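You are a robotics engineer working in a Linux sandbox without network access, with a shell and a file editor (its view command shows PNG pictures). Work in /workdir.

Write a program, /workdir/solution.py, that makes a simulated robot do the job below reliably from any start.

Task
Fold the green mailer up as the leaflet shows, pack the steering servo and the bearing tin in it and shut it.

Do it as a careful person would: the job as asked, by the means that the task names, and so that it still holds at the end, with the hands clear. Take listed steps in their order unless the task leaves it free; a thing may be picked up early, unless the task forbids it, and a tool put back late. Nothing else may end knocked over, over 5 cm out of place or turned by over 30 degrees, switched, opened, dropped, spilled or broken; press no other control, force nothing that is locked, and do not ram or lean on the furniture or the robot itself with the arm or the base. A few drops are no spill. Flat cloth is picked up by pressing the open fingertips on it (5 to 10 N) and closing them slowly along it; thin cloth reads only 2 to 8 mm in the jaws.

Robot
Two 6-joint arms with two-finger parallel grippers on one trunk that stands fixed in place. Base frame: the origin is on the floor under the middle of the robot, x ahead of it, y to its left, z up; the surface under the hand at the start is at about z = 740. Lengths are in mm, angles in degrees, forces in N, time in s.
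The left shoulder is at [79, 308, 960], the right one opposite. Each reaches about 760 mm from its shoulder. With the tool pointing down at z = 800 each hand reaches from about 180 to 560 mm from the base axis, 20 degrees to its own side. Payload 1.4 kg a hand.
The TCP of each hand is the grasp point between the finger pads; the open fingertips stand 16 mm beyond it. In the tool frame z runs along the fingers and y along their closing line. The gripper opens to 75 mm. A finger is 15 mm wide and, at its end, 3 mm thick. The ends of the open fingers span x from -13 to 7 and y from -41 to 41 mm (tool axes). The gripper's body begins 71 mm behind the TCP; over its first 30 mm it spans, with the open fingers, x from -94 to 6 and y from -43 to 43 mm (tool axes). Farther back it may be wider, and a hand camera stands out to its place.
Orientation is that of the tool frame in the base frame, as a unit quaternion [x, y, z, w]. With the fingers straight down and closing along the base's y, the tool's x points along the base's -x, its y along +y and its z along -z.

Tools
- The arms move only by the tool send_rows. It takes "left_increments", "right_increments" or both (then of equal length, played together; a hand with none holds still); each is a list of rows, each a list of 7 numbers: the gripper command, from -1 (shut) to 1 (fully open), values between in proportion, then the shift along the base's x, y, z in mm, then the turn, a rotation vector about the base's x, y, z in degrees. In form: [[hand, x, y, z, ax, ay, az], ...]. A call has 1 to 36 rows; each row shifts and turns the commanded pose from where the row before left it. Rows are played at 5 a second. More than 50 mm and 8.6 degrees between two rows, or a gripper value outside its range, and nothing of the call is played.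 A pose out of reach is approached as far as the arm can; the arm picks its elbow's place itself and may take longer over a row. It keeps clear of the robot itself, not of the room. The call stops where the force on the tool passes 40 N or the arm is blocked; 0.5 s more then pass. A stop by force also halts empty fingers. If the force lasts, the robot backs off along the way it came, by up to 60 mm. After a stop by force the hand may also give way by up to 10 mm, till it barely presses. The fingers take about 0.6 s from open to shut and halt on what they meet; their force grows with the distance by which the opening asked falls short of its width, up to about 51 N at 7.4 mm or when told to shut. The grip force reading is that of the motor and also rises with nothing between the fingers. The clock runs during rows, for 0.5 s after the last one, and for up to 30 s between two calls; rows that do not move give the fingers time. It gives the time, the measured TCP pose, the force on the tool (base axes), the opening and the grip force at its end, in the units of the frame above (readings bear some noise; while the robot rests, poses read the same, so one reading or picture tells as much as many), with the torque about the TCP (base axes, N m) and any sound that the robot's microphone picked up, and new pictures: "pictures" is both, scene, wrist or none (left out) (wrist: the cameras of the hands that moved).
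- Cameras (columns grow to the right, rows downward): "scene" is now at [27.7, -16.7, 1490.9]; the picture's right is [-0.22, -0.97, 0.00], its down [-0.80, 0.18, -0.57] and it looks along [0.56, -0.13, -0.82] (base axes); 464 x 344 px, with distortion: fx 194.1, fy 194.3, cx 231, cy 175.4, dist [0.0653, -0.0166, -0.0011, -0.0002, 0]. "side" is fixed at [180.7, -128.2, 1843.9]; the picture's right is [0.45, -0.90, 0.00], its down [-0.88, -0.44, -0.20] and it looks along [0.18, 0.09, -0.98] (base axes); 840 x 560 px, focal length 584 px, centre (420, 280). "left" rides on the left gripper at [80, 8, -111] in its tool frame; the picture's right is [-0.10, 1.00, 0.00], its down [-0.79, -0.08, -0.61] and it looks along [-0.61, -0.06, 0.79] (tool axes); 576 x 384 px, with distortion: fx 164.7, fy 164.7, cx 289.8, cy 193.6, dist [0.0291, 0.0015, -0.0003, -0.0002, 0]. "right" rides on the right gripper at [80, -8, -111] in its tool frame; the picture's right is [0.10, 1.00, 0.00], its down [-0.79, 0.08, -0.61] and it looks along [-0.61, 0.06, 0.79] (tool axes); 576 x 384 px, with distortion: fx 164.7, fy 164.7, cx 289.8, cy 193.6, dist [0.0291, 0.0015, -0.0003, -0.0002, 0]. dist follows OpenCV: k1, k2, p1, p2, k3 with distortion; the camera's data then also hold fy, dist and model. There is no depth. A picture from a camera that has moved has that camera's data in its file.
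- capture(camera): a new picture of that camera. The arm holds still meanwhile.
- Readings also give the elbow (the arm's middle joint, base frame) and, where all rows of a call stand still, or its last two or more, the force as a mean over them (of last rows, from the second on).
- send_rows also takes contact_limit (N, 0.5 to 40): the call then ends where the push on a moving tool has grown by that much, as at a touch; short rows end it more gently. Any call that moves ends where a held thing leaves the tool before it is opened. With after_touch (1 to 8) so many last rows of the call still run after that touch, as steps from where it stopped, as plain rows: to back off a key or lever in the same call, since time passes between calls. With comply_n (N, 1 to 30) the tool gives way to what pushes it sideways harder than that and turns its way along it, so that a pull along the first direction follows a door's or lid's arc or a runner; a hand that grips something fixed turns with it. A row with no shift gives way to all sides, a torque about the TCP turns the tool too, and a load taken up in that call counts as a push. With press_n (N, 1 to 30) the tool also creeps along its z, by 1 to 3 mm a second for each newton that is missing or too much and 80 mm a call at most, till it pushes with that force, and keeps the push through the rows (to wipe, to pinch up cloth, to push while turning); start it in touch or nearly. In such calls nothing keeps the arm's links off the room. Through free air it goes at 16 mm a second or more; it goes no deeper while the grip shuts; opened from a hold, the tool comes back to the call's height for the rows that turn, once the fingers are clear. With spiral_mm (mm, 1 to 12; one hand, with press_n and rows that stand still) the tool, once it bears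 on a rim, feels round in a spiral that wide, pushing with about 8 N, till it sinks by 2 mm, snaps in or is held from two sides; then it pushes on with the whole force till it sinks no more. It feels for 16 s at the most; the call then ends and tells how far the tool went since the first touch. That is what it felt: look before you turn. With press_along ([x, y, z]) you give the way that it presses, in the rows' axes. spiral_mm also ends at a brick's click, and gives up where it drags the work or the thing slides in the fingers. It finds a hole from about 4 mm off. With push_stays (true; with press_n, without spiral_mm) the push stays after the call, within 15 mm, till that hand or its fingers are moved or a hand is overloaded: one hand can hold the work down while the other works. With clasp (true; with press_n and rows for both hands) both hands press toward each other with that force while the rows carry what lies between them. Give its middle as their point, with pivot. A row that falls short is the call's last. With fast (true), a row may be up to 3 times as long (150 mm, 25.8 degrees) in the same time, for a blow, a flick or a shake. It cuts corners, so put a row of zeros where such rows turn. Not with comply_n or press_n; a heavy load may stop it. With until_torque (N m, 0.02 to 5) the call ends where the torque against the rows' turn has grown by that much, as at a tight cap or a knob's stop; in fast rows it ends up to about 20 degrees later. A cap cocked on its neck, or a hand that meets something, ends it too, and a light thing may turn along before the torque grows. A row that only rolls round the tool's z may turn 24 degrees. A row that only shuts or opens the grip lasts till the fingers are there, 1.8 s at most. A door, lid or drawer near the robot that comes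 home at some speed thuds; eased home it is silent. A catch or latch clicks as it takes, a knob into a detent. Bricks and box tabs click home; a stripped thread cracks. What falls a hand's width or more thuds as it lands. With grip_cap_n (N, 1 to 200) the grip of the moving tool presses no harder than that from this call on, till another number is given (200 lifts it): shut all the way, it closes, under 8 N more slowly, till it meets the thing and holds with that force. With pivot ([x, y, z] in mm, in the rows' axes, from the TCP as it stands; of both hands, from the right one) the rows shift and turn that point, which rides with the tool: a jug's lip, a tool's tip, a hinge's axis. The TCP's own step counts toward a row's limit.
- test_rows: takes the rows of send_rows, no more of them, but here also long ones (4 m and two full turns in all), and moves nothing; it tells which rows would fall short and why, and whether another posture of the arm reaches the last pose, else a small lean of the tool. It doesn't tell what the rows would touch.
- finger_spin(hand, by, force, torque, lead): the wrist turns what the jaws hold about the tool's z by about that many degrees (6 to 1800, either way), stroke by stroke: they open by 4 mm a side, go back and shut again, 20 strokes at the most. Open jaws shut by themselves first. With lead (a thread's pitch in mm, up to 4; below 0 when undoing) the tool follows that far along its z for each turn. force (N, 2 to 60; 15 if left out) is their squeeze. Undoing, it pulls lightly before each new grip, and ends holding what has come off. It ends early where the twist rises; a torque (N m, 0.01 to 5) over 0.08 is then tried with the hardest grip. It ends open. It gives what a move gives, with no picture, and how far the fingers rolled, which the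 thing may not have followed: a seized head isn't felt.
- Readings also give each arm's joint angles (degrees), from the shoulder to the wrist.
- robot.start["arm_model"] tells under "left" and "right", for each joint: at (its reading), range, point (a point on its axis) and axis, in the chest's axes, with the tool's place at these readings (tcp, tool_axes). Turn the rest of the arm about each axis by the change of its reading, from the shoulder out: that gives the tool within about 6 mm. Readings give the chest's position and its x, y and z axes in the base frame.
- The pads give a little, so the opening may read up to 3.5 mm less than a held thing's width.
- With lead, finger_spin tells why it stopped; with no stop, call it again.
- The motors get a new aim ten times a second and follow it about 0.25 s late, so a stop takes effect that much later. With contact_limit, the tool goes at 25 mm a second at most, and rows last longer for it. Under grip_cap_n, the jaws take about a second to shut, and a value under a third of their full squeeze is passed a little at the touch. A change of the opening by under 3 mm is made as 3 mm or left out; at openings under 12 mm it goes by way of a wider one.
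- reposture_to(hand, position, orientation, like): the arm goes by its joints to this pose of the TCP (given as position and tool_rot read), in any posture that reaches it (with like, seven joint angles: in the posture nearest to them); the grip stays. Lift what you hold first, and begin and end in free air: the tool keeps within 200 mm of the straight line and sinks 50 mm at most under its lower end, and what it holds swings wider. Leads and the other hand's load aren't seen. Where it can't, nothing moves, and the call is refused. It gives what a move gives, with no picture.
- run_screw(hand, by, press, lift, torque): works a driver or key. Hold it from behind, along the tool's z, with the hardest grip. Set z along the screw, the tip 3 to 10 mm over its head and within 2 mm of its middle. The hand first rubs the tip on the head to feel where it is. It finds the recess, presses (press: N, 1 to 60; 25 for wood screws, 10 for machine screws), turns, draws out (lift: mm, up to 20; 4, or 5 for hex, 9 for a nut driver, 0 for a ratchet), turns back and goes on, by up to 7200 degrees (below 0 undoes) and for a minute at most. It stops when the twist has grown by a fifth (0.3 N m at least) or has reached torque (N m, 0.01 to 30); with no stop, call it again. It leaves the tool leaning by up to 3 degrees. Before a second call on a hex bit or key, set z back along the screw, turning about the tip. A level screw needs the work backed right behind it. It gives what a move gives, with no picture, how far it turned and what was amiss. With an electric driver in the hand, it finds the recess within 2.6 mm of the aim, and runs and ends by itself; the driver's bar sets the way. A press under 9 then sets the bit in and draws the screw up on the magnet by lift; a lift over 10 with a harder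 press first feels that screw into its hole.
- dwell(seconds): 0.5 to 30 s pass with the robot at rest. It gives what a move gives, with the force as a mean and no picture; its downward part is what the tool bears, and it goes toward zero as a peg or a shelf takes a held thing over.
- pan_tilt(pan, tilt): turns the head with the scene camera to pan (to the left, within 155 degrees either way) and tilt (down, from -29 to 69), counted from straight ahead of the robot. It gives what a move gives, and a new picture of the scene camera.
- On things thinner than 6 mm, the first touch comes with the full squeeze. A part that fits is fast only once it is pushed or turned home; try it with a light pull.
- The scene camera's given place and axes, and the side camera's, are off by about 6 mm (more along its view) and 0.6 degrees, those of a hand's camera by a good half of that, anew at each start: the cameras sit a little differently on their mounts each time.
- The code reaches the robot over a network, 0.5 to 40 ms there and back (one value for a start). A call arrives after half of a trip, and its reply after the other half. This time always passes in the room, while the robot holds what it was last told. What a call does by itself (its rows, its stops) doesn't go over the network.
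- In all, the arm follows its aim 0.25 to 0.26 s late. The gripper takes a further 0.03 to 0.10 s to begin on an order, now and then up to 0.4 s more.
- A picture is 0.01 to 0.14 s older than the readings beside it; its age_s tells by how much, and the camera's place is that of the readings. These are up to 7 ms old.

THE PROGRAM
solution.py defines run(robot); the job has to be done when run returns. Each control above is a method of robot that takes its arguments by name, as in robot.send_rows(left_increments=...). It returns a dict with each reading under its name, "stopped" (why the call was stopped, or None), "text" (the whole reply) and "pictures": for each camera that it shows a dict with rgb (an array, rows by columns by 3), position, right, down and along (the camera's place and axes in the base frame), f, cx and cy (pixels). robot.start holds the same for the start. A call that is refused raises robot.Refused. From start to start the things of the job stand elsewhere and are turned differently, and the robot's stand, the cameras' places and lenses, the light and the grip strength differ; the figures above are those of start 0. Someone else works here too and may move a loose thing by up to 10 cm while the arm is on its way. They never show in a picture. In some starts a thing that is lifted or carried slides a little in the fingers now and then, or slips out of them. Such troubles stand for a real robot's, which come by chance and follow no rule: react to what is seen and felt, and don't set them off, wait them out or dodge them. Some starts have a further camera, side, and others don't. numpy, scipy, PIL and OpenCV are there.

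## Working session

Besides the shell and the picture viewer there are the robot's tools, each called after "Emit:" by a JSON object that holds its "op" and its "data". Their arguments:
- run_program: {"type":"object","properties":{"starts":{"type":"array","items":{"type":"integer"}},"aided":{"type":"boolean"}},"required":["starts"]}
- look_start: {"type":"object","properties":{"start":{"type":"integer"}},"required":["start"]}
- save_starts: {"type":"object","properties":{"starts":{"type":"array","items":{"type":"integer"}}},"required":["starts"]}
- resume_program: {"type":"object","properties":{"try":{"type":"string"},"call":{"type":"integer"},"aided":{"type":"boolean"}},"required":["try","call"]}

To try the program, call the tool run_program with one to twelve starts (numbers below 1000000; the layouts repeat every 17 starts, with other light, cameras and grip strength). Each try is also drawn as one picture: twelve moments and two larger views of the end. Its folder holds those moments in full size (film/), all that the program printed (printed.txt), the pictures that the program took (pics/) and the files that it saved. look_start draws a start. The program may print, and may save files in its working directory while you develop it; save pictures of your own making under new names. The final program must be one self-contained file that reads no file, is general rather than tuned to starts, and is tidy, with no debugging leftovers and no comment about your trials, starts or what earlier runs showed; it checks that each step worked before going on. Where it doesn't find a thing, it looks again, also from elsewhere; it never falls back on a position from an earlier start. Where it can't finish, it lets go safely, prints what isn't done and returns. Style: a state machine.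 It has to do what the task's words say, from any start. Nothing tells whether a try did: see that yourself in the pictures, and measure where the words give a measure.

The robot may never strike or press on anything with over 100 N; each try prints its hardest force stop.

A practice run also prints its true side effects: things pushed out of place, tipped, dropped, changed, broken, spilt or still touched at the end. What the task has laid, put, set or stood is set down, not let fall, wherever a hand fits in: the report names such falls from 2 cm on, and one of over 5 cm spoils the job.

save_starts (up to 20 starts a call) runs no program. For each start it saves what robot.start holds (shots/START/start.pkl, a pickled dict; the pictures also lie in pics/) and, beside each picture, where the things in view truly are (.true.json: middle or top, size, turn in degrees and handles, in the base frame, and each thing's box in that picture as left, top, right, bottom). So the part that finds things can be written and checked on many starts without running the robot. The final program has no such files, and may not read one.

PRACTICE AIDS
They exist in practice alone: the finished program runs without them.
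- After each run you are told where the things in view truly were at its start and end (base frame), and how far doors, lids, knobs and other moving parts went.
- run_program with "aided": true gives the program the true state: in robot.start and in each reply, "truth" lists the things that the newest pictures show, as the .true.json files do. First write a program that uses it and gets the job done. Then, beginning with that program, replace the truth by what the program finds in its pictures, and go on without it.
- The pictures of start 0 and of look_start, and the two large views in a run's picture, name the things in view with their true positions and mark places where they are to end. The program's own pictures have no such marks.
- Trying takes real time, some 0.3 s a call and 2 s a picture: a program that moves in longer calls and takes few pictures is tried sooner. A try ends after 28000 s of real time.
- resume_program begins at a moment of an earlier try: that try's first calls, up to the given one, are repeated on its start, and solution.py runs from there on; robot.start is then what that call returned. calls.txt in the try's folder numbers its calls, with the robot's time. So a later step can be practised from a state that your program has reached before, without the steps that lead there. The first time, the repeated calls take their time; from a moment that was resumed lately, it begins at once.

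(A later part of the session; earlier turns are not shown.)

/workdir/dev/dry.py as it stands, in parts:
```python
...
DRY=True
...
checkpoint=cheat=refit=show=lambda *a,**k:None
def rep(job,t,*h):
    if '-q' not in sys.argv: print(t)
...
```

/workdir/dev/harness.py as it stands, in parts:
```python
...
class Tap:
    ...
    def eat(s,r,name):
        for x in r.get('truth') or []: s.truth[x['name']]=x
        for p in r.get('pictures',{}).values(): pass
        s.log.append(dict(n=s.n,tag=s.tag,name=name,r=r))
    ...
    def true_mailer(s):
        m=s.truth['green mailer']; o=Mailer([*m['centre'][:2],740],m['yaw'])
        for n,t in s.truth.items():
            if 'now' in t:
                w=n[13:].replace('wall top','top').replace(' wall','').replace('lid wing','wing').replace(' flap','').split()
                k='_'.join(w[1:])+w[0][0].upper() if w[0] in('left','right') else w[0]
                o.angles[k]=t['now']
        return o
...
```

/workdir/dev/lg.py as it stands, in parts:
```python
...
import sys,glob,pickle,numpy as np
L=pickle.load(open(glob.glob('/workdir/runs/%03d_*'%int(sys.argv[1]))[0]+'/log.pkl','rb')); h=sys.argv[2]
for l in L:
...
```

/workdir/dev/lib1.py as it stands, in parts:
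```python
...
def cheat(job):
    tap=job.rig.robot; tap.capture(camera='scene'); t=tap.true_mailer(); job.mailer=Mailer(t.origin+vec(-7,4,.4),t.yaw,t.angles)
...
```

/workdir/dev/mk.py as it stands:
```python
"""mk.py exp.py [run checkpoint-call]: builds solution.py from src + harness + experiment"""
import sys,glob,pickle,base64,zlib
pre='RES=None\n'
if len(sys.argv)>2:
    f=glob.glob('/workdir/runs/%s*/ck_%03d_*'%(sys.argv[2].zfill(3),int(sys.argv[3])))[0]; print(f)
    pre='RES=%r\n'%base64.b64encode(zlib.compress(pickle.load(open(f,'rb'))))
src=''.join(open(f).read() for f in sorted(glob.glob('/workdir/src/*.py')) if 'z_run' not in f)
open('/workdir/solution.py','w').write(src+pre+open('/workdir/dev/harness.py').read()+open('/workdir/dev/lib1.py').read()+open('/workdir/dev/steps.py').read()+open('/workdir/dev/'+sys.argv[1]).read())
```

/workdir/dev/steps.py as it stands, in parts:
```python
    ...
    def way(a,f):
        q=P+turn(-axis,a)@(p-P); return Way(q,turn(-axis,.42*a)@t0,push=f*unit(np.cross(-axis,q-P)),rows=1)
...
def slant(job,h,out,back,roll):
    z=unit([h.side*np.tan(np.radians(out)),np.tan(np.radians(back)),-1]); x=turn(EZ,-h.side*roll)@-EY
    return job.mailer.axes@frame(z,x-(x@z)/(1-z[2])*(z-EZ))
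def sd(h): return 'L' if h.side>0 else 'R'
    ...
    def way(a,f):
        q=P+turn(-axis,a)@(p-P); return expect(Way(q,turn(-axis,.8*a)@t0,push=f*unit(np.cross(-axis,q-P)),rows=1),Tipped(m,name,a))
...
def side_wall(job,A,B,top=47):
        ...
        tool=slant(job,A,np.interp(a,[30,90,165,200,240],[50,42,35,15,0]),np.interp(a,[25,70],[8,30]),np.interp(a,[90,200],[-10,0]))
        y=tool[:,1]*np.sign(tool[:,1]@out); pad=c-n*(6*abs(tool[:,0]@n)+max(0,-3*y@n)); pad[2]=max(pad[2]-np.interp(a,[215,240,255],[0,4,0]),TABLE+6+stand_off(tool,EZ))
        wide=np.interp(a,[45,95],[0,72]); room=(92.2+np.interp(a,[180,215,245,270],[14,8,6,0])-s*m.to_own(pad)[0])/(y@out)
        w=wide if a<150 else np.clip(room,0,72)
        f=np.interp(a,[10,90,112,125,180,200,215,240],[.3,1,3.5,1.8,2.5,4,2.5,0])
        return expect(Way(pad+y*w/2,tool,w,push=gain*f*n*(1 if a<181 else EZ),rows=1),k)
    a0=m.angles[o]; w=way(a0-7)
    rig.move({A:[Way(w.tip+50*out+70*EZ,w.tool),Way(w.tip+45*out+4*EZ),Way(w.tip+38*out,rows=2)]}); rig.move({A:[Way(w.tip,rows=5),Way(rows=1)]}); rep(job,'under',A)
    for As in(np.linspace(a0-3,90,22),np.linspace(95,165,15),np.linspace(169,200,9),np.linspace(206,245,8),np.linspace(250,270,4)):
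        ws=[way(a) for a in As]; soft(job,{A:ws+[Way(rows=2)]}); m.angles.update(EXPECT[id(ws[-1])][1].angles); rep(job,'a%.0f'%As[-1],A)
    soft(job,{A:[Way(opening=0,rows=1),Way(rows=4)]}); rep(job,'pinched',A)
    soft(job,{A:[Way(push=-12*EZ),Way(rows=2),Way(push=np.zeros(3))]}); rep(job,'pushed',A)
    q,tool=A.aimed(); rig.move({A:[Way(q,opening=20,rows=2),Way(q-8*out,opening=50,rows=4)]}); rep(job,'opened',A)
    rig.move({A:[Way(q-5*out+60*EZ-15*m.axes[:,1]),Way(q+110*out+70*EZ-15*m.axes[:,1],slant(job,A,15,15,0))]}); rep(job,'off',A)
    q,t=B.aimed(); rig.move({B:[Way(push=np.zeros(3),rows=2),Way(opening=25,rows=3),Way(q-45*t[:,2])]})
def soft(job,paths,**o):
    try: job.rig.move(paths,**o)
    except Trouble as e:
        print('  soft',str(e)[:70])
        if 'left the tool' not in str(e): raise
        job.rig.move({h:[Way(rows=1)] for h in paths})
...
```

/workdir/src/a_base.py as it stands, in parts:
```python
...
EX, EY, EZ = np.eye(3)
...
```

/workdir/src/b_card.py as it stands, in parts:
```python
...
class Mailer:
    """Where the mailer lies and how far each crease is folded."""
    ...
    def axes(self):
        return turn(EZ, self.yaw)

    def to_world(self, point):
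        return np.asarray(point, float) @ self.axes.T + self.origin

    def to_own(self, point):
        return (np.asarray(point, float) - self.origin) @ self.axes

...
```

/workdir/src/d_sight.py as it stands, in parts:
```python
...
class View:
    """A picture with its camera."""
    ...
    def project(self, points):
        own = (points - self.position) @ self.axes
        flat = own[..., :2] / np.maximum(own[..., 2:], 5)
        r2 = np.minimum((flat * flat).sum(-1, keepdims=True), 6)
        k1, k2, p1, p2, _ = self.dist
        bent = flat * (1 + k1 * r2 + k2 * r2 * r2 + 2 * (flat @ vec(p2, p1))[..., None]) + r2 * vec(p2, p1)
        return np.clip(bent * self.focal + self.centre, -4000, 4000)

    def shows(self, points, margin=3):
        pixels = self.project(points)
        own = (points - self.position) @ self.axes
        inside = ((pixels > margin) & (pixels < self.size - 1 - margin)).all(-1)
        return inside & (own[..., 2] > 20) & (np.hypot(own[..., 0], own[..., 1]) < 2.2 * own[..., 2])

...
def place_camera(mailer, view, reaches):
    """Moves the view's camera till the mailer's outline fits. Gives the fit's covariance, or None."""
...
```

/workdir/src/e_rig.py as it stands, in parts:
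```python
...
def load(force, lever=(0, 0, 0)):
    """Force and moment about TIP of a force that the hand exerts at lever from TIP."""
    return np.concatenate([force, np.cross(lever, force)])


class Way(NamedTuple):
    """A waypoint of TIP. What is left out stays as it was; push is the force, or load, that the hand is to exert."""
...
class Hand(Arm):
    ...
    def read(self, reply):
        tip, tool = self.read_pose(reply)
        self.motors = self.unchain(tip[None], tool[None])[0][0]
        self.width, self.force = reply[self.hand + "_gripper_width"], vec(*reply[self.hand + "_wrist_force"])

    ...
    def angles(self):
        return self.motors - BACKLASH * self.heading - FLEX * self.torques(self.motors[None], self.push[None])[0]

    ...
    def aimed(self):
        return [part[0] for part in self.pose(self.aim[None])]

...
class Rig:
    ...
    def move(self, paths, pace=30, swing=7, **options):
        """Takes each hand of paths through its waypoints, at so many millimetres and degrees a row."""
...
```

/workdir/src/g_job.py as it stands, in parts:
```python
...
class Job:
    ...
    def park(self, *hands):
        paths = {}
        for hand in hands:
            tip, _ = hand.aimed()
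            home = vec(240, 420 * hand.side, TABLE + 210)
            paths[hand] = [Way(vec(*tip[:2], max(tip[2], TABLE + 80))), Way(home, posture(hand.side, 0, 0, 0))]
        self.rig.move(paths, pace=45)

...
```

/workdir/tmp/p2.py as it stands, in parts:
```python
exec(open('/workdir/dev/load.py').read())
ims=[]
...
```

View /workdir/tmp/a.png

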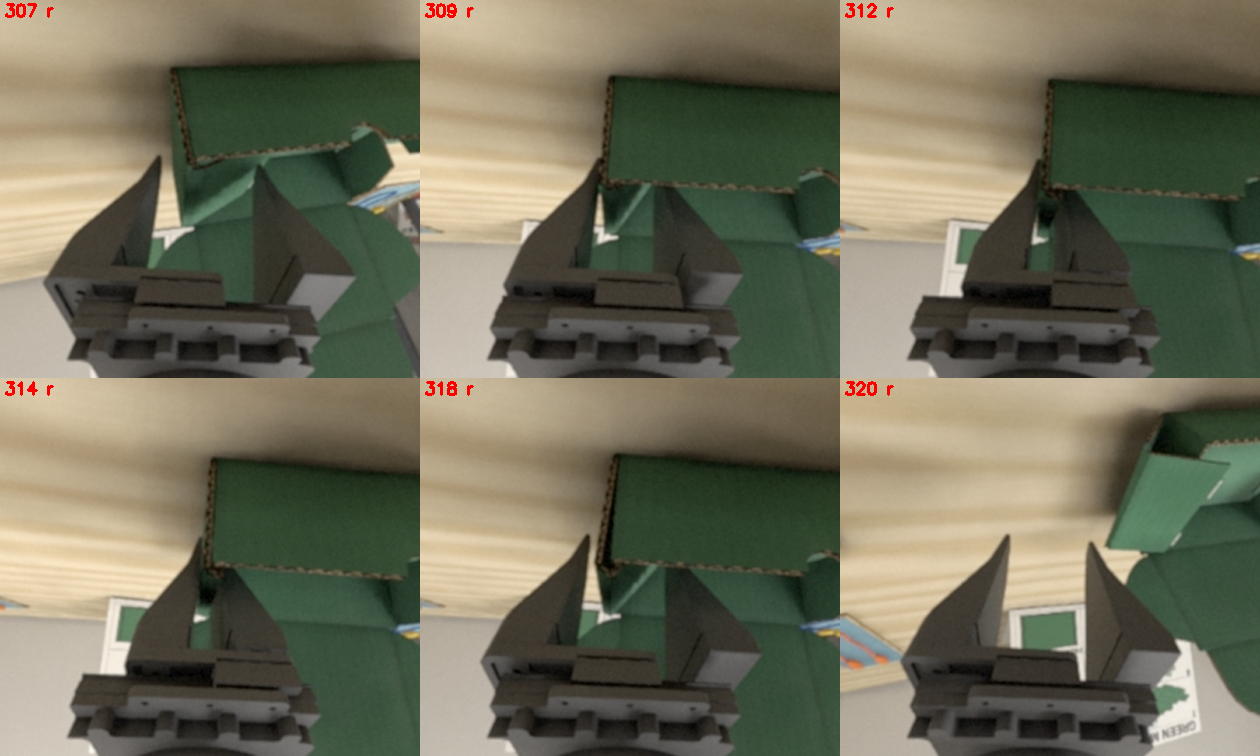

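```bash
cd /workdir
python3 - <<'E'
s=open('dev/steps.py').read()
a=s.index("    for As in(np.linspace(a0-3,90,22),np.linspace(95,165,15)")
b=s.index("def soft(")
s=s[:a]+'''    for As in(np.linspace(a0-3,90,22),np.linspace(95,165,15),np.linspace(169,200,9),np.linspace(206,245,8)):
        ws=[way(a) for a in As]; soft(job,{A:ws+[Way(rows=2)]}); m.angles.update(EXPECT[id(ws[-1])][1].angles); rep(job,'a%.0f'%As[-1],A)
def locked(job,A):
    t=job.rig.robot.true_mailer().angles if not DRY else {}; return DRY or (t['top'+sd(A)]>80 and t['inner'+sd(A)]>80)
def click(job,A,B):
    rig=job.rig; m=job.mailer; s=-A.side; out=s*m.axes[:,0]; tool=slant(job,A,0,30,0)
    def at(w,z): return Way(m.to_world([s*(92.2-w/2),-8,z]),tool,w,push=np.zeros(3),rows=2)
    for cap,lean in((5,0),(8,0),(12,0),(8,-8),(3,0)):
        tool=slant(job,A,lean,30,0)
        soft(job,{A:[at(26,30),at(18,32),at(14,32)]},grip_cap_n=200); rep(job,'near',A)
        soft(job,{A:[at(10,30)._replace(opening=0),Way(rows=5)]},grip_cap_n=cap); rep(job,'cap%d'%cap,A)
        soft(job,{A:[at(10,16)._replace(opening=0,push=-1.5*cap*EZ,rows=6),Way(rows=2)]}); rep(job,'slid',A)
        if locked(job,A): break
    rig.move({A:[Way(push=np.zeros(3),rows=2)]},grip_cap_n=200)
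    q,tool=A.aimed(); rig.move({A:[Way(q,opening=20,rows=2),Way(q-8*out,opening=50,rows=4)]}); rep(job,'opened',A)
    rig.move({A:[Way(q-5*out+70*EZ-15*m.axes[:,1]),Way(q+110*out+80*EZ-15*m.axes[:,1],slant(job,A,15,15,0))]}); rep(job,'off',A)
    q,t=B.aimed(); rig.move({B:[Way(push=np.zeros(3),rows=2),Way(opening=25,rows=3),Way(q-45*t[:,2])]})
'''+s[b:]
open('dev/steps.py','w').write(s)
E
cat > dev/x21.py <<'E'
def experiment(job):
    L,R=job.left,job.right
    side_wall(job,R,L); checkpoint(job,'a245')
    click(job,R,L); job.park(L,R); cheat(job); checkpoint(job,'rollR'); rep(job,'end')
E
python3 dev/mk.py x21.py 35 277 && python3 dev/dry.py -q | grep -v side_wall
```

```text
/workdir/runs/035_start15/ck_277_earsL.pkl
   click>soft:1023 n6 L.front 2@0; R.outerR 1@1; R.topR 3@2; R.innerR 0@5; R.front_earR 1@5; pair 38@1
   click>soft:1023 n7 L.front 2@0; R.outerR 0@0; R.topR 0@0; R.innerR 0@0; R.front_earR 0@0; pair 45@0
   click>soft:1023 n8 L.front 2@0; R.outerR 1@0; R.topR 0@0; R.innerR 0@0; R.front_earR 0@5
   click:1018 n2 L.front 2@0; R.outerR 1@0; R.topR 0@0; R.innerR 0@0; R.front_earR 0@0
   click:1019 n6 L.front 2@0; R.outerR 1@0; R.topR 0@0; R.innerR 0@0; R.front_earR 0@0; pair 39@5
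   click:1020 n7 L.front 2@0; pair 38@1
   click:1021 n7 L.front 2@0
```

Emit:
{"op": "resume_program", "data": {"try": "035_start15", "call": 277, "aided": true}}

```text
start 15: the program ran to its end; ended at 600 s after 53 calls; force stops 1, the hardest at 40 N; side effects: px mailer is still touched; px mailer front is still touched; px mailer right inner is still touched; picture: runs/040_start15/film.png
truly, at the start (base frame, mm): green mailer middle [364.0, -44.0, 741.0], turned -73.0 degrees; steering servo middle [481.0, 223.0, 750.0], turned -75.0 degrees; green mailer inside top [367.0, -43.0, 743.0], turned -73.0 degrees; bearing tin middle [467.0, -410.0, 748.0], turned -74.0 degrees; green mailer left outer wall middle [328.0, 71.0, 741.0], turned to -0.0 degrees (shut 90.0, open 0.0); green mailer left wall top middle [318.0, 102.0, 741.0], turned to 0.0 degrees (shut 90.0, open 0.0); green mailer left inner wall middle [308.0, 133.0, 741.0], turned to 0.0 degrees (shut 90.0, open 0.0); green mailer left back ear middle [409.0, 86.0, 741.0], turned to 0.0 degrees (shut 90.0, open 0.0); green mailer left front ear middle [252.0, 37.0, 741.0], turned to -0.0 degrees (shut 90.0, open 0.0); green mailer back wall middle [443.0, -19.0, 741.0], turned to -0.0 degrees (shut 90.0, open 0.0); green mailer front wall middle [284.0, -69.0, 741.0], turned to 0.0 degrees (shut 90.0, open 0.0); green mailer left lid wing middle [492.0, 102.0, 741.0], turned to 0.0 degrees (shut 90.0, open 0.0); green mailer lid middle [521.0, 5.0, 741.0], turned to -0.0 degrees (shut 90.0, open 0.0); green mailer right outer wall middle [400.0, -159.0, 741.0], turned to -0.0 degrees (shut 90.0, open 0.0); green mailer right back ear middle [475.0, -126.0, 741.0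], turned to 0.0 degrees (shut 90.0, open 0.0); green mailer right front ear middle [318.0, -175.0, 741.0], turned to -0.0 degrees (shut 90.0, open 0.0)
truly, at the end (base frame, mm): green mailer middle [401.0, -6.0, 742.0], turned -89.0 degrees; steering servo middle [432.0, 280.0, 750.0], turned -169.0 degrees; green mailer inside top [405.0, -6.0, 743.0], turned -89.0 degrees; bearing tin middle [467.0, -410.0, 748.0], turned -74.0 degrees; green mailer right front ear middle [369.0, -94.0, 771.0], turned to 89.5 degrees (shut 90.0, open 0.0); green mailer right outer wall middle [402.0, -97.0, 771.0], turned to 89.7 degrees (shut 90.0, open 0.0); green mailer right inner wall middle [402.0, -90.0, 773.0], turned to 104.0 degrees (shut 90.0, open 0.0); green mailer left front ear middle [367.0, 83.0, 772.0], turned to 85.7 degrees (shut 90.0, open 0.0); green mailer right wall top middle [402.0, -94.0, 801.0], turned to 76.3 degrees (shut 90.0, open 0.0); green mailer right back ear middle [436.0, -93.0, 772.0], turned to 89.5 degrees (shut 90.0, open 0.0); green mailer front wall middle [345.0, -7.0, 771.0], turned to 85.3 degrees (shut 90.0, open 0.0); green mailer left outer wall middle [400.0, 115.0, 742.0], turned to 0.5 degrees (shut 90.0, open 0.0); green mailer left back ear middle [434.0, 84.0, 773.0], turned to 84.1 degrees (shut 90.0, open 0.0); green mailer left wall top middle [400.0, 147.0, 742.0], turned to -0.2 degrees (shut 90.0, open 0.0); green mailer back wall middle [459.0, -5.0, 771.0], turned to 82.7 degrees (shut 90.0, open 0.0); green mailer right lid wing middle [467.0, -107.0, 853.0], turned to 1.4 degrees (shut 90.0, open 0.0)
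truly, parts that move: green mailer left outer wall turns from 90 (shut) to 0 (open) degrees: -0 at the start, -0 to 1 on the way, 0.5 at the end; green mailer left wall top turns from 90 (shut) to 0 (open) degrees: 0 at the start, -0.2 to 0 on the way, -0.2 at the end; green mailer left inner wall turns from 90 (shut) to 0 (open) degrees: 0 at the start, -0.3 to 0 on the way, -0.3 at the end; green mailer left back ear turns from 90 (shut) to 0 (open) degrees: 0 at the start, 0 to 84.3 on the way, 84.1 at the end; green mailer left front ear turns from 90 (shut) to 0 (open) degrees: -0 at the start, -0 to 85.8 on the way, 85.7 at the end; green mailer back wall turns from 90 (shut) to 0 (open) degrees: -0 at the start, -0 to 83.9 on the way, 82.7 at the end; green mailer front wall turns from 90 (shut) to 0 (open) degrees: 0 at the start, 0 to 89.6 on the way, 85.3 at the end; green mailer left lid wing turns from 90 (shut) to 0 (open) degrees: 0 at the start, 0 to 1.2 on the way, 1.1 at the end
89 t0
303 a90  R(120,-7,87) e(-1,2,1) r(0,0,0) F(1,3,-1) w64 | back=82 Router=85 Rbackear=88 Rfrontear=89 Rinner=5 Rtop=6 M(404,-3,742) -89 t0
305 a165  R(76,-7,57) e(0,-1,-0) r(-1,0,0) F(3,-3,4) w71 | Router=90 Rbackear=90 Rinner=13 Rtop=62 M(404,-3,742) -89 t0
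307 a200  R(71,-9,41) e(-3,-3,-3) r(-1,0,0) F(2,-2,3) w60 | Rinner=31 Rtop=82 M(404,-3,742) -89 t0
309 a245  R(76,-4,28) e(-5,4,6) r(0,1,0) F(1,-2,4) w35 | back=84 Rinner=55 Rtop=89 M(404,-3,742) -88 t0
  soft stopped in row 6 (right hand): the held thing left the tool; the comma
312 near  R(87,-4,30) e(-0,0,0) r(0,0,0) F(1,-0,-1) w14 | Rinner=100 Rtop=73 M(404,-3,742) -89 t0
314 cap5  R(86,-5,30) e(-1,3,0) r(1,0,-0) F(-1,4,-2) w13 |  M(404,-3,742) -89 t0
316 slid  R(82,-5,21) e(-5,4,5) r(1,1,1) F(1,-2,11) w14 | Rinner=102 M(403,-3,741) -89 t0
  soft stopped in row 7 (right hand): the held thing left the tool; the comma
319 near  R(89,-12,26) e(-1,0,0) r(0,0,0) F(-0,0,-1) w13 | Rinner=103 M(404,-5,743) -89 t1
321 cap8  R(89,-12,27) e(2,-3,-3) r(-1,-1,0) F(-4,3,-2) w13 | Rtop=71 M(404,-5,743) -89 t1
323 slid  R(85,-17,5) e(-3,-9,-11) r(-2,1,1) F(-3,2,9) w12 | Rinner=108 M(403,-5,742) -89 t0
325 near  R(91,-13,25) e(6,-4,-6) r(-1,-1,-0) F(-3,3,-4) w12 |  M(406,-7,744) -89 t1
327 cap12  R(92,-12,25) e(4,-4,-5) r(-1,-1,0) F(-2,1,-0) w9 | Rinner=112 Rtop=68 M(406,-7,744) -89 t1
329 slid  R(85,-17,16) e(-3,-9,0) r(-2,1,1) F(-1,-4,26) w9 |  M(403,-4,742) -89 t0
  soft stopped in row 2 (right hand): the force on the tool passed its limit 
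Traceback (most recent call last):
  File "solution.py", line 734, in run
    experiment(job)
    ~~~~~~~~~~^^^^^
  File "solution.py", line 1078, in experiment
    click(job,R,L); job.park(L,R); cheat(job); checkpoint(job,'rollR'); rep(job,'end')
    ~~~~~^^^^^^^^^
  File "solution.py", line 1014, in click
    soft(job,{A:[at(26,30),at(18,32),at(14,32)]},grip_cap_n=200); rep(job,'near',A)
    ~~~~^^^^^^^^^^^^^^^^^^^^^^^^^^^^^^^^^^^^^^^^^^^^^^^^^^^^^^^^
  File "solution.py", line 1023, in soft
    try: job.rig.move(paths,**o)
         ~~~~~~~~~~~~^^^^^^^^^^^
  File "solution.py", line 568, in move
    self.take(self.robot.send_rows(**parts, **options))
    ~~~~~~~~~^^^^^^^^^^^^^^^^^^^^^^^^^^^^^^^^^^^^^^^^^^
  File "solution.py", line 555, in take
    raise Trouble(reply["stopped"] or short[0])
<run_path>.Trouble: stopped in row 2 (right hand): the force on the tool passed its limit at 40 N (the readings are from after the stop); the commanded pose is now the measured one
```

```bash
cd /workdir && cat src/d_sight.py && cat dev/load.py
```

```text
# ------------------------------------------------------------------ seeing

class View:
    """A picture with its camera."""

    def __init__(self, picture):
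        self.position = np.array(picture["position"], float)
        self.axes = Rotation.from_matrix(np.transpose([picture[k] for k in ("right", "down", "along")])).as_matrix()
        self.focal = vec(picture["f"], picture.get("fy", picture["f"]))
        self.centre = vec(picture["cx"], picture["cy"])
        self.dist = np.array(picture.get("dist", np.zeros(5)), float)
        self.rgb = picture["rgb"].astype(np.float32)
        self.size = vec(*self.rgb.shape[1::-1])
        soft = cv2.GaussianBlur(self.rgb, (0, 0), 0.8)
        total = soft.sum(-1) + 25
        self.green = (soft[..., 1] - soft[..., 0]) / total
        self.warm = (soft[..., 0] - soft[..., 2]) / total
        self.red = self.rgb[..., 0].copy()

    def project(self, points):
        own = (points - self.position) @ self.axes
        flat = own[..., :2] / np.maximum(own[..., 2:], 5)
        r2 = np.minimum((flat * flat).sum(-1, keepdims=True), 6)
        k1, k2, p1, p2, _ = self.dist
        bent = flat * (1 + k1 * r2 + k2 * r2 * r2 + 2 * (flat @ vec(p2, p1))[..., None]) + r2 * vec(p2, p1)
        return np.clip(bent * self.focal + self.centre, -4000, 4000)

    def shows(self, points, margin=3):
        pixels = self.project(points)
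        own = (points - self.position) @ self.axes
        inside = ((pixels > margin) & (pixels < self.size - 1 - margin)).all(-1)
        return inside & (own[..., 2] > 20) & (np.hypot(own[..., 0], own[..., 1]) < 2.2 * own[..., 2])

    def gradient(self, points, normals):
        """Pixels that each point's image moves along its normal for a millimetre along x, y and z."""
        here = self.project(points)
        return np.stack([((self.project(points + 0.1 * e) - here) * normals).sum(1) * 10 for e in np.eye(3)], 1)


def sample(image, pixels):
    return cv2.remap(image, pixels.astype(np.float32), None, cv2.INTER_LINEAR, borderValue=0)


def cover(mailer, view):
    """The pixels that the mailer covers, at twice the picture's size."""
    mask = np.zeros((int(view.size[1] * 2), int(view.size[0] * 2)), np.uint8)
    for name, (rot, shift) in mailer.placements().items():
        faces = [view.project((OUTLINES[name] + z * EZ) @ rot.T + shift) for z in (0, CARD)]
        a, b = [np.round((face * 2 + 0.5) * 8).astype(np.int32) for face in faces]
        for polygon in [a, b, *np.stack([a, np.roll(a, 1, 0), np.roll(b, 1, 0), b], 1)]:
            cv2.fillPoly(mask, [polygon], 255, shift=3)
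    return mask


def silhouette(mailer, view):
    """Points on the mailer's outline in the picture: panel, place, pixel and outward normal."""
    mask, found = cover(mailer, view), []
    for index, (name, (rot, shift)) in enumerate(mailer.placements().items()):
        points, tangents = EDGES[name]
        low, tangents = points @ rot.T + shift, tangents @ rot.T
        high = low + CARD * rot[:, 2]
        at_low, at_high = view.project(low), view.project(high)
        normals = (view.project(low + 0.5 * tangents) - at_low)[:, ::-1] * [1, -1]
        normals /= norm(normals, axis=1, keepdims=True) + 1e-9
        outward = view.project(low + 0.5 * np.cross(tangents, rot[:, 2])) - at_low
        normals *= np.sign((outward * normals).sum(1, keepdims=True))
        upper = ((at_high - at_low) * normals).sum(1, keepdims=True) > 0
        places, pixels = np.where(upper, high, low), np.where(upper, at_high, at_low)
        beyond = pixels[:, None] + normals[:, None] * vec(1.2, 2.5, 4)[:, None]
        keep = view.shows(places) & (sample(mask, beyond * 2 + 0.5) < 60).all(1)
        found.append((np.full(keep.sum(), index), places[keep], pixels[keep], normals[keep]))
    return [np.concatenate(part) for part in zip(*found)]


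def find_outline(view, pixels, normals, reach):
    """How far along each normal green card gives way to the table, and whether it does."""
    steps = np.arange(-reach - 3, reach + 3.01, 0.5)
    line = pixels[:, None] + normals[:, None] * steps[:, None]
    green, warm, red = [sample(image, line) for image in (view.green, view.warm, view.red)]
    card, table = green > 0.025, (green < 0) & (warm > 0.05)
    c = np.arange(6, len(steps) - 6)
    rise = red[:, c + 1] - red[:, c - 1]
    edge = (card[:, c - 6] | card[:, c - 4]) & table[:, c + 4] & table[:, c + 6]
    edge &= (rise >= np.roll(rise, 1, 1)) & (rise >= np.roll(rise, -1, 1))
    edge &= (rise > 0.2 * (red[:, c + 5] - red[:, c - 5])) & (red[:, c + 5] > 1.25 * red[:, c - 5])
    nearest = c[np.where(edge, abs(steps[c]), 1e3).argmin(1)]
    window = red[np.arange(len(pixels))[:, None], nearest[:, None] + np.arange(-5, 6)]
    dark, light = window[:, :2].mean(1, keepdims=True), window[:, -2:].mean(1, keepdims=True)
    share = np.clip((window[:, 2:-2] - dark) / np.maximum(light - dark, 1), 0, 1)
    return steps[nearest] + 1.75 - 0.5 * share.sum(1), edge.any(1)


def robust_step(jacobian, misses, scale, spread, drift):
    """A Gauss-Newton step that discounts outliers. The unknowns are already drift from their expected values."""
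    prior, step = np.diag(1 / spread**2), np.zeros(len(spread))
    for widen in (3, 1, 1, 1, 1):
        weights = 0.25 / (scale**2 + ((misses - jacobian @ step) / widen) ** 2)
        information = jacobian.T @ (jacobian * weights[:, None]) + prior
        step = np.linalg.solve(information, jacobian.T @ (weights * misses) - prior @ drift)
    return step, information


def place_camera(mailer, view, reaches):
    """Moves the view's camera till the mailer's outline fits. Gives the fit's covariance, or None."""
    position, axes, drift = view.position, view.axes, np.zeros(7)
    for reach in reaches:
        _, places, pixels, normals = silhouette(mailer, view)
        if len(places) < 60:
            return None
        misses, seen = find_outline(view, pixels, normals, reach)
        places, misses = places[seen], misses[seen] - drift[6]
        gradient = view.gradient(places, normals[seen])
        jacobian = np.hstack([-gradient, -np.radians(np.cross(places - view.position, gradient)), np.ones((len(places), 1))])
        step, information = robust_step(jacobian, misses, max(0.5, reach / 6), vec(15, 15, 15, 4, 4, 4, 0.3), drift)
        drift += step
        view.position, view.axes = position + drift[:3], from_rotvec(drift[3:6]) @ axes
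    if (abs(misses - jacobian @ step) < 0.7).sum() < max(100, 0.7 * len(misses)):
        return None
    return np.linalg.inv(information)[:6, :6]


def levers(mailer, panels, places, creases):
    """How each place moves with the mailer's x, y and yaw and with each of these creases."""
    placed = mailer.placements()
    moves = [np.broadcast_to(EX, places.shape), np.broadcast_to(EY, places.shape), np.radians(np.cross(EZ, places - mailer.origin))]
    for name in creases:
        rot, shift = placed[name]
        _, point, axis, _ = PANELS[name]
        carried = np.array([name in lineage(other) for other in NAMES])[panels]
        moves.append(np.radians(np.cross(rot @ axis, places - rot @ vec(*point, CARD / 2) - shift)) * carried[:, None])
    return np.stack(moves, 2)


def track(mailer, views, creases=(), reaches=(20, 14, 10, 6, 4, 3, 3)):
    """Fits the mailer's place and the angles of these creases to the views."""
    own = 3 + len(creases)
    spread = np.concatenate([vec(15, 15, 6), np.full(len(creases), 15.0)] + [vec(0.7, 0.7, 0.7, 0.15, 0.15, 0.15, 0.3)] * len(views))
    drift, fitted = np.zeros(len(spread)), mailer
    for reach in reaches:
        blocks, all_misses = [], []
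        for i, view in enumerate(views):
            panels, places, pixels, normals = silhouette(fitted, view)
            if not len(places):
                continue
            misses, seen = find_outline(view, pixels, normals, reach)
            panels, places, gradient = panels[seen], places[seen], view.gradient(places[seen], normals[seen])
            block, camera = np.zeros((len(places), len(spread))), slice(own + 7 * i, own + 7 * i + 7)
            block[:, :own] = (gradient[:, None] @ levers(fitted, panels, places, creases))[:, 0]
            block[:, camera] = np.hstack([-gradient, -np.radians(np.cross(places - view.position, gradient)), np.ones((len(places), 1))])
            blocks.append(block)
            all_misses.append(misses[seen] - block[:, camera] @ drift[camera])
        step, information = robust_step(np.vstack(blocks), np.concatenate(all_misses), max(0.5, reach / 6), spread, drift)
        drift += step
        fitted = Mailer(mailer.origin + vec(*drift[:2], 0), mailer.yaw + drift[2], mailer.angles)
        for name, change in zip(creases, drift[3:]):
            fitted.angles[name] += change
    return fitted


def top_view(view, image, height, pitch):
    """The image laid out on the level plane at that height: rows along x, columns along y."""
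    grid = np.stack(np.meshgrid(np.arange(*FIELD[0], pitch), np.arange(*FIELD[1], pitch), [height], indexing="ij"), -1)[:, :, 0]
    pixels = np.where(view.shows(grid, 0)[..., None], view.project(grid), -9)
    return sample(image, pixels)


def find_blank(view, table):
    """The flat blank's rough place, and the share of it that shows green."""
    pitch, half = 5, 62
    evidence = (view.green > 0.025).astype(np.float32) - ((view.green < 0) & (view.warm > 0.05))
    plan = np.pad(top_view(view, evidence, table + CARD, pitch), half)
    best = (-np.inf,)
    for yaw in range(-180, 180, 3):
        shape = np.zeros((2 * half + 1,) * 2, np.uint8)
        for outline in OUTLINES.values():
            cells = (outline @ turn(EZ, yaw).T)[:, 1::-1] / pitch + half
            cv2.fillPoly(shape, [np.round(cells * 8).astype(np.int32)], 1, shift=3)
        pattern = (2.0 * shape - cv2.dilate(shape, np.ones((7, 7)))).astype(np.float32)
        _, score, _, (column, row) = cv2.minMaxLoc(cv2.matchTemplate(plan, pattern, cv2.TM_CCORR))
        best = max(best, (score / abs(pattern).sum(), yaw, row, column))
    score, yaw, row, column = best
    return Mailer([FIELD[0][0] + row * pitch, FIELD[1][0] + column * pitch, table], yaw), score


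import glob,pickle,sys,time
for f in sorted(glob.glob('/workdir/src/*.py')): exec(compile(open(f).read(),f,'exec'))
np.set_printoptions(precision=1,suppress=True,linewidth=170)
def shot(n): return pickle.load(open(f'/workdir/shots/{n}/start.pkl','rb'))
def things(n):
    import json; o={}
    for f in glob.glob(f'/workdir/shots/{n}/pics/*.true.json'):
        for t in json.load(open(f))['things']: o[t['name']]=t
    return o
```

```bash
cd /workdir && cat > tmp/v1.py <<'E'
exec(open('/workdir/dev/load.py').read())
L=pickle.load(open(glob.glob('/workdir/runs/012_*')[0]+'/log.pkl','rb'))
m=None; tiles=[]
for e in L:
    for t in e['r'].get('truth') or []:
        if t['name']=='green mailer': m=Mailer([*t['centre'][:2],740],t['yaw'])
    for c in('left','right'):
        p=e['r'].get('pictures',{}).get(c)
        if p is None or m is None or e['n']==0: continue
        v=View(p)
        if place_camera(m,v,(28,20,14,10,6,4,3,3)) is None: continue
        for s in(1,-1):
          for nm,(x0,x1) in(('slot',(70,100)),('tab',(198,228))):
            d=norm(v.position-m.to_world([s*(x0+15),0,0])); P=m.to_world([s*(x0+15),0,3])
            if not v.shows(P[None],40)[0]: continue
            g=np.stack(np.meshgrid(s*np.arange(x0,x1,.125),np.arange(-5,50,.125),[3.]),-1)[:,:,0]
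            im=cv2.remap(v.rgb,v.project(m.to_world(g)).astype('f'),None,cv2.INTER_CUBIC)
            tiles.append((d,nm,im,m.to_own(v.position)*[s,1,1]))
out=[]
for nm in('slot','tab'):
    row=[]
    for d,_,im,pos in sorted([t for t in tiles if t[1]==nm],key=lambda t:t[0])[:5]:
        im=np.ascontiguousarray((255*(np.clip(im,0,255)/255)**.7).astype('uint8')[...,::-1])
        for k in range(0,30,5): cv2.line(im,(k*8,0),(k*8,14),(0,0,255),1)
        cv2.putText(im,'%d %d %d'%tuple(pos),(4,34),0,.5,(0,0,255),1); row.append(im)
    out.append(np.hstack(row))
cv2.imwrite('/workdir/tmp/a.png',np.vstack(out))
E
python3 tmp/v1.py
```

```text
(no output)
```

View /workdir/tmp/a.png

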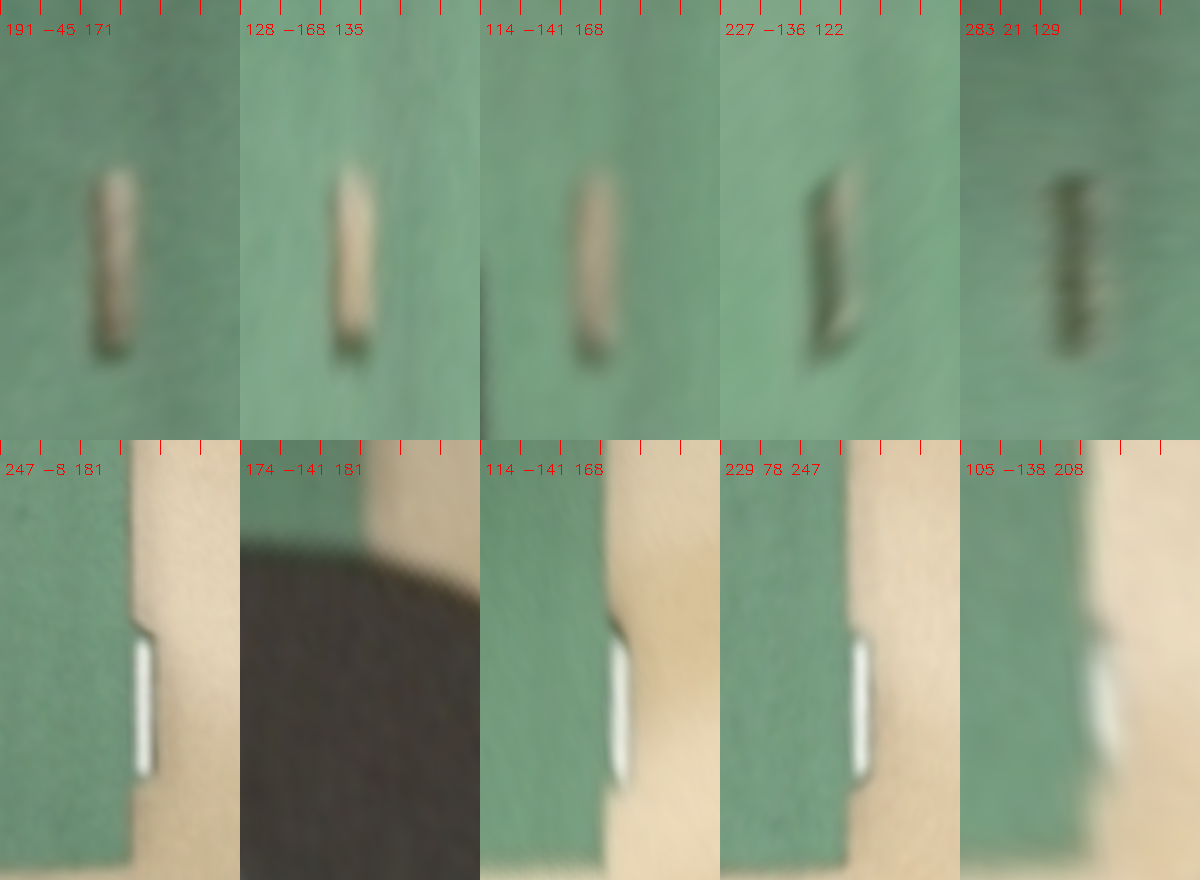

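```bash
cd /workdir && ls runs/040_start15/*.pkl && python3 - <<'E'
s=open('dev/steps.py').read()
a=s.index("def click(job,A,B):")
b=s.index("def soft(")
s=s[:a]+'''def click(job,A,B):
    rig=job.rig; m=job.mailer; s=-A.side; out=s*m.axes[:,0]; tool=slant(job,A,0,30,0)
    def at(w,z): return Way(m.to_world([s*(92.2-w/2),-8,z]),tool,w,push=np.zeros(3),rows=2)
    soft(job,{A:[at(26,27),at(18,27),at(10,27)._replace(opening=0),Way(rows=5)]},grip_cap_n=14)
    soft(job,{A:[at(10,27)._replace(opening=0),Way(rows=4)]},grip_cap_n=14); rep(job,'cap14',A)
    for i,cap in enumerate((8,5,3,2)):
        soft(job,{A:[at(10,25-2*i)._replace(opening=0,push=-1.2*cap*EZ,rows=3),Way(rows=2)]},grip_cap_n=cap); rep(job,'cap%d'%cap,A)
    rig.move({A:[Way(push=np.zeros(3),rows=2)]})
    rig.move({A:[at(10,20)._replace(opening=16),Way(rows=2),at(10,22)._replace(opening=35)]},grip_cap_n=200); rep(job,'opened',A)
    checkpoint(job,'opened')
    t=slant(job,A,50,12,0); y=t[:,1]*np.sign(t[:,1]@out)
    def on_top(gap,w): return m.to_world([s*82.5,-8,62.5])+14*t[:,2]+y*(w/2-gap)
    rig.move({A:[Way(m.to_world([s*87,-8,45]),opening=45),Way(on_top(8,50),t,50),Way(on_top(0,50),rows=3),Way(rows=1)]}); rep(job,'on',A)
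    for f in(8,14,22):
        rig.move({A:[Way(push=-f*EZ,rows=3),Way(rows=2)]}); rep(job,'press%d'%f,A)
    q,_=A.aimed(); rig.move({A:[Way(push=np.zeros(3),rows=3),Way(q+12*EZ,rows=2),Way(q+12*EZ-70*t[:,2])]}); rep(job,'off',A)
    q,t=B.aimed(); rig.move({B:[Way(push=np.zeros(3),rows=2),Way(opening=25,rows=3),Way(q-45*t[:,2])]})
'''+s[b:]
open('dev/steps.py','w').write(s)
E
cat > dev/x21.py <<'E'
def experiment(job):
    L,R=job.left,job.right
    click(job,R,L); job.park(L,R); cheat(job); checkpoint(job,'rollR'); rep(job,'end')
E
python3 dev/mk.py x21.py 40 309 && python3 dev/dry.py -q | tail -7
```

```text
runs/040_start15/ck_309_a245.pkl
runs/040_start15/log.pkl
/workdir/runs/040_start15/ck_309_a245.pkl
   click:1017 n6 L.front 2@0; R.outerR 0@0; R.topR 0@0; R.innerR 0@0; R.front_earR 0@0
   click:1021 n13 L.front 2@0; R.lid 3@4; R.wingR 0@4; pair 44@0
   click:1023 n5 L.front 2@0; R.wingR 0@0
   click:1023 n5 L.front 2@0; R.wingR 0@0
   click:1023 n5 L.front 2@0; R.wingR 0@0
   click:1024 n8 L.front 2@0; R.wingR 0@0
   click:1025 n7 L.front 1@2
```

Emit:
{"op": "resume_program", "data": {"try": "040_start15", "call": 309, "aided": true}}

```text
start 15: the program ran to its end; ended at 591 s after 13 calls; force stops 0; side effects: px mailer front is still touched; px mailer right side is still touched; px mailer right inner is still touched; picture: runs/041_start15/film.png
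truly, at the start (base frame, mm): green mailer middle [364.0, -44.0, 741.0], turned -73.0 degrees; steering servo middle [481.0, 223.0, 750.0], turned -75.0 degrees; green mailer inside top [367.0, -43.0, 743.0], turned -73.0 degrees; bearing tin middle [467.0, -410.0, 748.0], turned -74.0 degrees; green mailer left outer wall middle [328.0, 71.0, 741.0], turned to -0.0 degrees (shut 90.0, open 0.0); green mailer left wall top middle [318.0, 102.0, 741.0], turned to 0.0 degrees (shut 90.0, open 0.0); green mailer left inner wall middle [308.0, 133.0, 741.0], turned to 0.0 degrees (shut 90.0, open 0.0); green mailer left back ear middle [409.0, 86.0, 741.0], turned to 0.0 degrees (shut 90.0, open 0.0); green mailer left front ear middle [252.0, 37.0, 741.0], turned to -0.0 degrees (shut 90.0, open 0.0); green mailer back wall middle [443.0, -19.0, 741.0], turned to -0.0 degrees (shut 90.0, open 0.0); green mailer front wall middle [284.0, -69.0, 741.0], turned to 0.0 degrees (shut 90.0, open 0.0); green mailer left lid wing middle [492.0, 102.0, 741.0], turned to 0.0 degrees (shut 90.0, open 0.0); green mailer lid middle [521.0, 5.0, 741.0], turned to -0.0 degrees (shut 90.0, open 0.0); green mailer right outer wall middle [400.0, -159.0, 741.0], turned to -0.0 degrees (shut 90.0, open 0.0); green mailer right back ear middle [475.0, -126.0, 741.0], turned to 0.0 degrees (shut 90.0, open 0.0); green mailer right front ear middle [318.0, -175.0, 741.0], turned to -0.0 degrees (shut 90.0, open 0.0)
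truly, at the end (base frame, mm): green mailer middle [404.0, -3.0, 742.0], turned -88.0 degrees; steering servo middle [432.0, 280.0, 750.0], turned -169.0 degrees; green mailer inside top [408.0, -3.0, 743.0], turned -88.0 degrees; bearing tin middle [467.0, -410.0, 748.0], turned -74.0 degrees; green mailer right inner wall middle [406.0, -82.0, 774.0], turned to 99.2 degrees (shut 90.0, open 0.0); green mailer right outer wall middle [407.0, -94.0, 771.0], turned to 89.1 degrees (shut 90.0, open 0.0); green mailer right front ear middle [374.0, -91.0, 771.0], turned to 89.4 degrees (shut 90.0, open 0.0); green mailer right wall top middle [407.0, -91.0, 802.0], turned to 70.6 degrees (shut 90.0, open 0.0); green mailer left front ear middle [369.0, 85.0, 771.0], turned to 85.7 degrees (shut 90.0, open 0.0); green mailer right back ear middle [440.0, -89.0, 772.0], turned to 89.3 degrees (shut 90.0, open 0.0); green mailer front wall middle [348.0, -4.0, 771.0], turned to 85.4 degrees (shut 90.0, open 0.0); green mailer left outer wall middle [401.0, 118.0, 742.0], turned to 0.8 degrees (shut 90.0, open 0.0); green mailer left back ear middle [435.0, 88.0, 772.0], turned to 84.2 degrees (shut 90.0, open 0.0); green mailer right lid wing middle [469.0, -102.0, 853.0], turned to 1.4 degrees (shut 90.0, open 0.0); green mailer back wall middle [461.0, -1.0, 771.0], turned to 83.8 degrees (shut 90.0, open 0.0); green mailer left wall top middle [400.0, 151.0, 742.0], turned to -0.2 degrees (shut 90.0, open 0.0)
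truly, parts that move: green mailer left outer wall turns from 90 (shut) to 0 (open) degrees: -0 at the start, -0 to 1 on the way, 0.8 at the end; green mailer left wall top turns from 90 (shut) to 0 (open) degrees: 0 at the start, -0.2 to 0 on the way, -0.2 at the end; green mailer left inner wall turns from 90 (shut) to 0 (open) degrees: 0 at the start, -0.3 to 0 on the way, -0.3 at the end; green mailer left back ear turns from 90 (shut) to 0 (open) degrees: 0 at the start, 0 to 84.3 on the way, 84.2 at the end; green mailer left front ear turns from 90 (shut) to 0 (open) degrees: -0 at the start, -0 to 85.8 on the way, 85.7 at the end; green mailer back wall turns from 90 (shut) to 0 (open) degrees: -0 at the start, -0 to 84 on the way, 83.8 at the end; green mailer front wall turns from 90 (shut) to 0 (open) degrees: 0 at the start, 0 to 89.6 on the way, 85.4 at the end; green mailer left lid wing turns from 90 (shut) to 0 (open) degrees: 0 at the start, 0 to 1.2 on the way, 1.1 at the end
312 cap14  R(84,-4,29) e(-4,4,2) r(0,1,0) F(-2,4,-1) w17 | Lbackear=84 Lfrontear=86 back=84 front=86 lid=4 Router=89 Rbackear=89 Rfrontear=89 Rinner=84 Rtop=83 M(404,-3,742) -88 t0
314 cap8  R(80,-4,27) e(-8,4,2) r(0,2,0) F(-1,0,12) w17 |  M(404,-3,741) -88 t0
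316 cap5  R(82,-4,27) e(-6,4,5) r(0,2,0) F(1,-1,12) w17 |  M(404,-3,741) -88 t0
318 cap3  R(82,-4,27) e(-5,4,6) r(0,1,1) F(-0,0,9) w17 | Rinner=87 Rtop=81 M(404,-3,741) -88 t0
320 cap2  R(83,-4,26) e(-4,4,7) r(0,1,1) F(1,-2,9) w17 |  M(404,-3,741) -88 t0
Traceback (most recent call last):
  File "solution.py", line 734, in run
    experiment(job)
    ~~~~~~~~~~^^^^^
  File "solution.py", line 1081, in experiment
    click(job,R,L); job.park(L,R); cheat(job); checkpoint(job,'rollR'); rep(job,'end')
    ~~~~~^^^^^^^^^
  File "solution.py", line 1017, in click
    rig.move({A:[at(10,20)._replace(opening=16),Way(rows=2),at(10,22)._replace(opening=35)]},grip_cap_n=200); rep(job,'opened',A)
    ~~~~~~~~^^^^^^^^^^^^^^^^^^^^^^^^^^^^^^^^^^^^^^^^^^^^^^^^^^^^^^^^^^^^^^^^^^^^^^^^^^^^^^^^^^^^^^^^^^^^^^^^
  File "solution.py", line 568, in move
    self.take(self.robot.send_rows(**parts, **options))
    ~~~~~~~~~^^^^^^^^^^^^^^^^^^^^^^^^^^^^^^^^^^^^^^^^^^
  File "solution.py", line 555, in take
    raise Trouble(reply["stopped"] or short[0])
<run_path>.Trouble: stopped in row 2 (right hand): the held thing left the tool; the commanded pose is now the measured one
```

```bash
cd /workdir && python3 - <<'E'
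import pickle
L=pickle.load(open('runs/041_start15/log.pkl','rb'))
for e in L:
    r=e['r']
    if 'right_gripper_width' in r: print(e['n'],r.get('right_gripper_width'),r.get('right_grasp_force'),r.get('stopped'))
E
python3 - <<'E'
s=open('/workdir/dev/steps.py').read()
a=s.index("    soft(job,{A:[at(26,27),at(18,27)")
b=s.index("    checkpoint(job,'opened')")
s=s[:a]+'''    soft(job,{A:[at(28,22),at(20,18),at(10,18)._replace(opening=0),Way(rows=2)]},grip_cap_n=200)
    soft(job,{A:[at(10,18)._replace(opening=0),Way(rows=3)]}); rep(job,'shut',A)
    for i,cap in enumerate((10,6,4,2.5,1.5)):
        soft(job,{A:[at(10,17-i)._replace(opening=0,push=-cap*EZ,rows=2),Way(rows=3)]},grip_cap_n=cap); rep(job,'cap%.1f'%cap,A)
    soft(job,{A:[Way(push=np.zeros(3),rows=2)]})
    soft(job,{A:[at(10,16)._replace(opening=18),Way(rows=2),at(10,20)._replace(opening=35)]}); rig.move({A:[at(10,20)._replace(opening=35)]},grip_cap_n=200); rep(job,'opened',A)
'''+s[b:]
s=s.replace("t=slant(job,A,50,12,0); y=t[:,1]*np.sign(t[:,1]@out)","t=slant(job,A,50,40,0); y=t[:,1]*np.sign(t[:,1]@out)")
open('/workdir/dev/steps.py','w').write(s)
E
python3 dev/mk.py x21.py 40 309 && python3 dev/dry.py -q | tail -7
```

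```text
309 35.2 0.2 None
310 17.6 10.1 None
311 17.4 8.9 None
313 17.4 8.6 None
315 17.3 8.7 None
317 17.1 4.2 None
319 17.3 4.5 None
321 17.1 5.0 None
322 16.2 1.5 stopped in row 2 (right hand): the held thing left the tool; the commanded pose is now the measured one
/workdir/runs/040_start15/ck_309_a245.pkl
   click:1021 n12 L.front 2@0; R.outerR 7@10; R.topR 6@10; pair 44@0
   click:1023 n5 L.front 2@0; R.outerR 7@0; R.topR 6@0
   click:1023 n5 L.front 2@0; R.outerR 7@0; R.topR 6@0
   click:1023 n5 L.front 2@0; R.outerR 7@0; R.topR 6@0
   click:1024 n8 L.front 2@0; R.body 24@7; R.outerR 6@0; R.topR 6@0
   click:1025 n7 L.front 1@2
   park:651 n15 R.body 17@1
```

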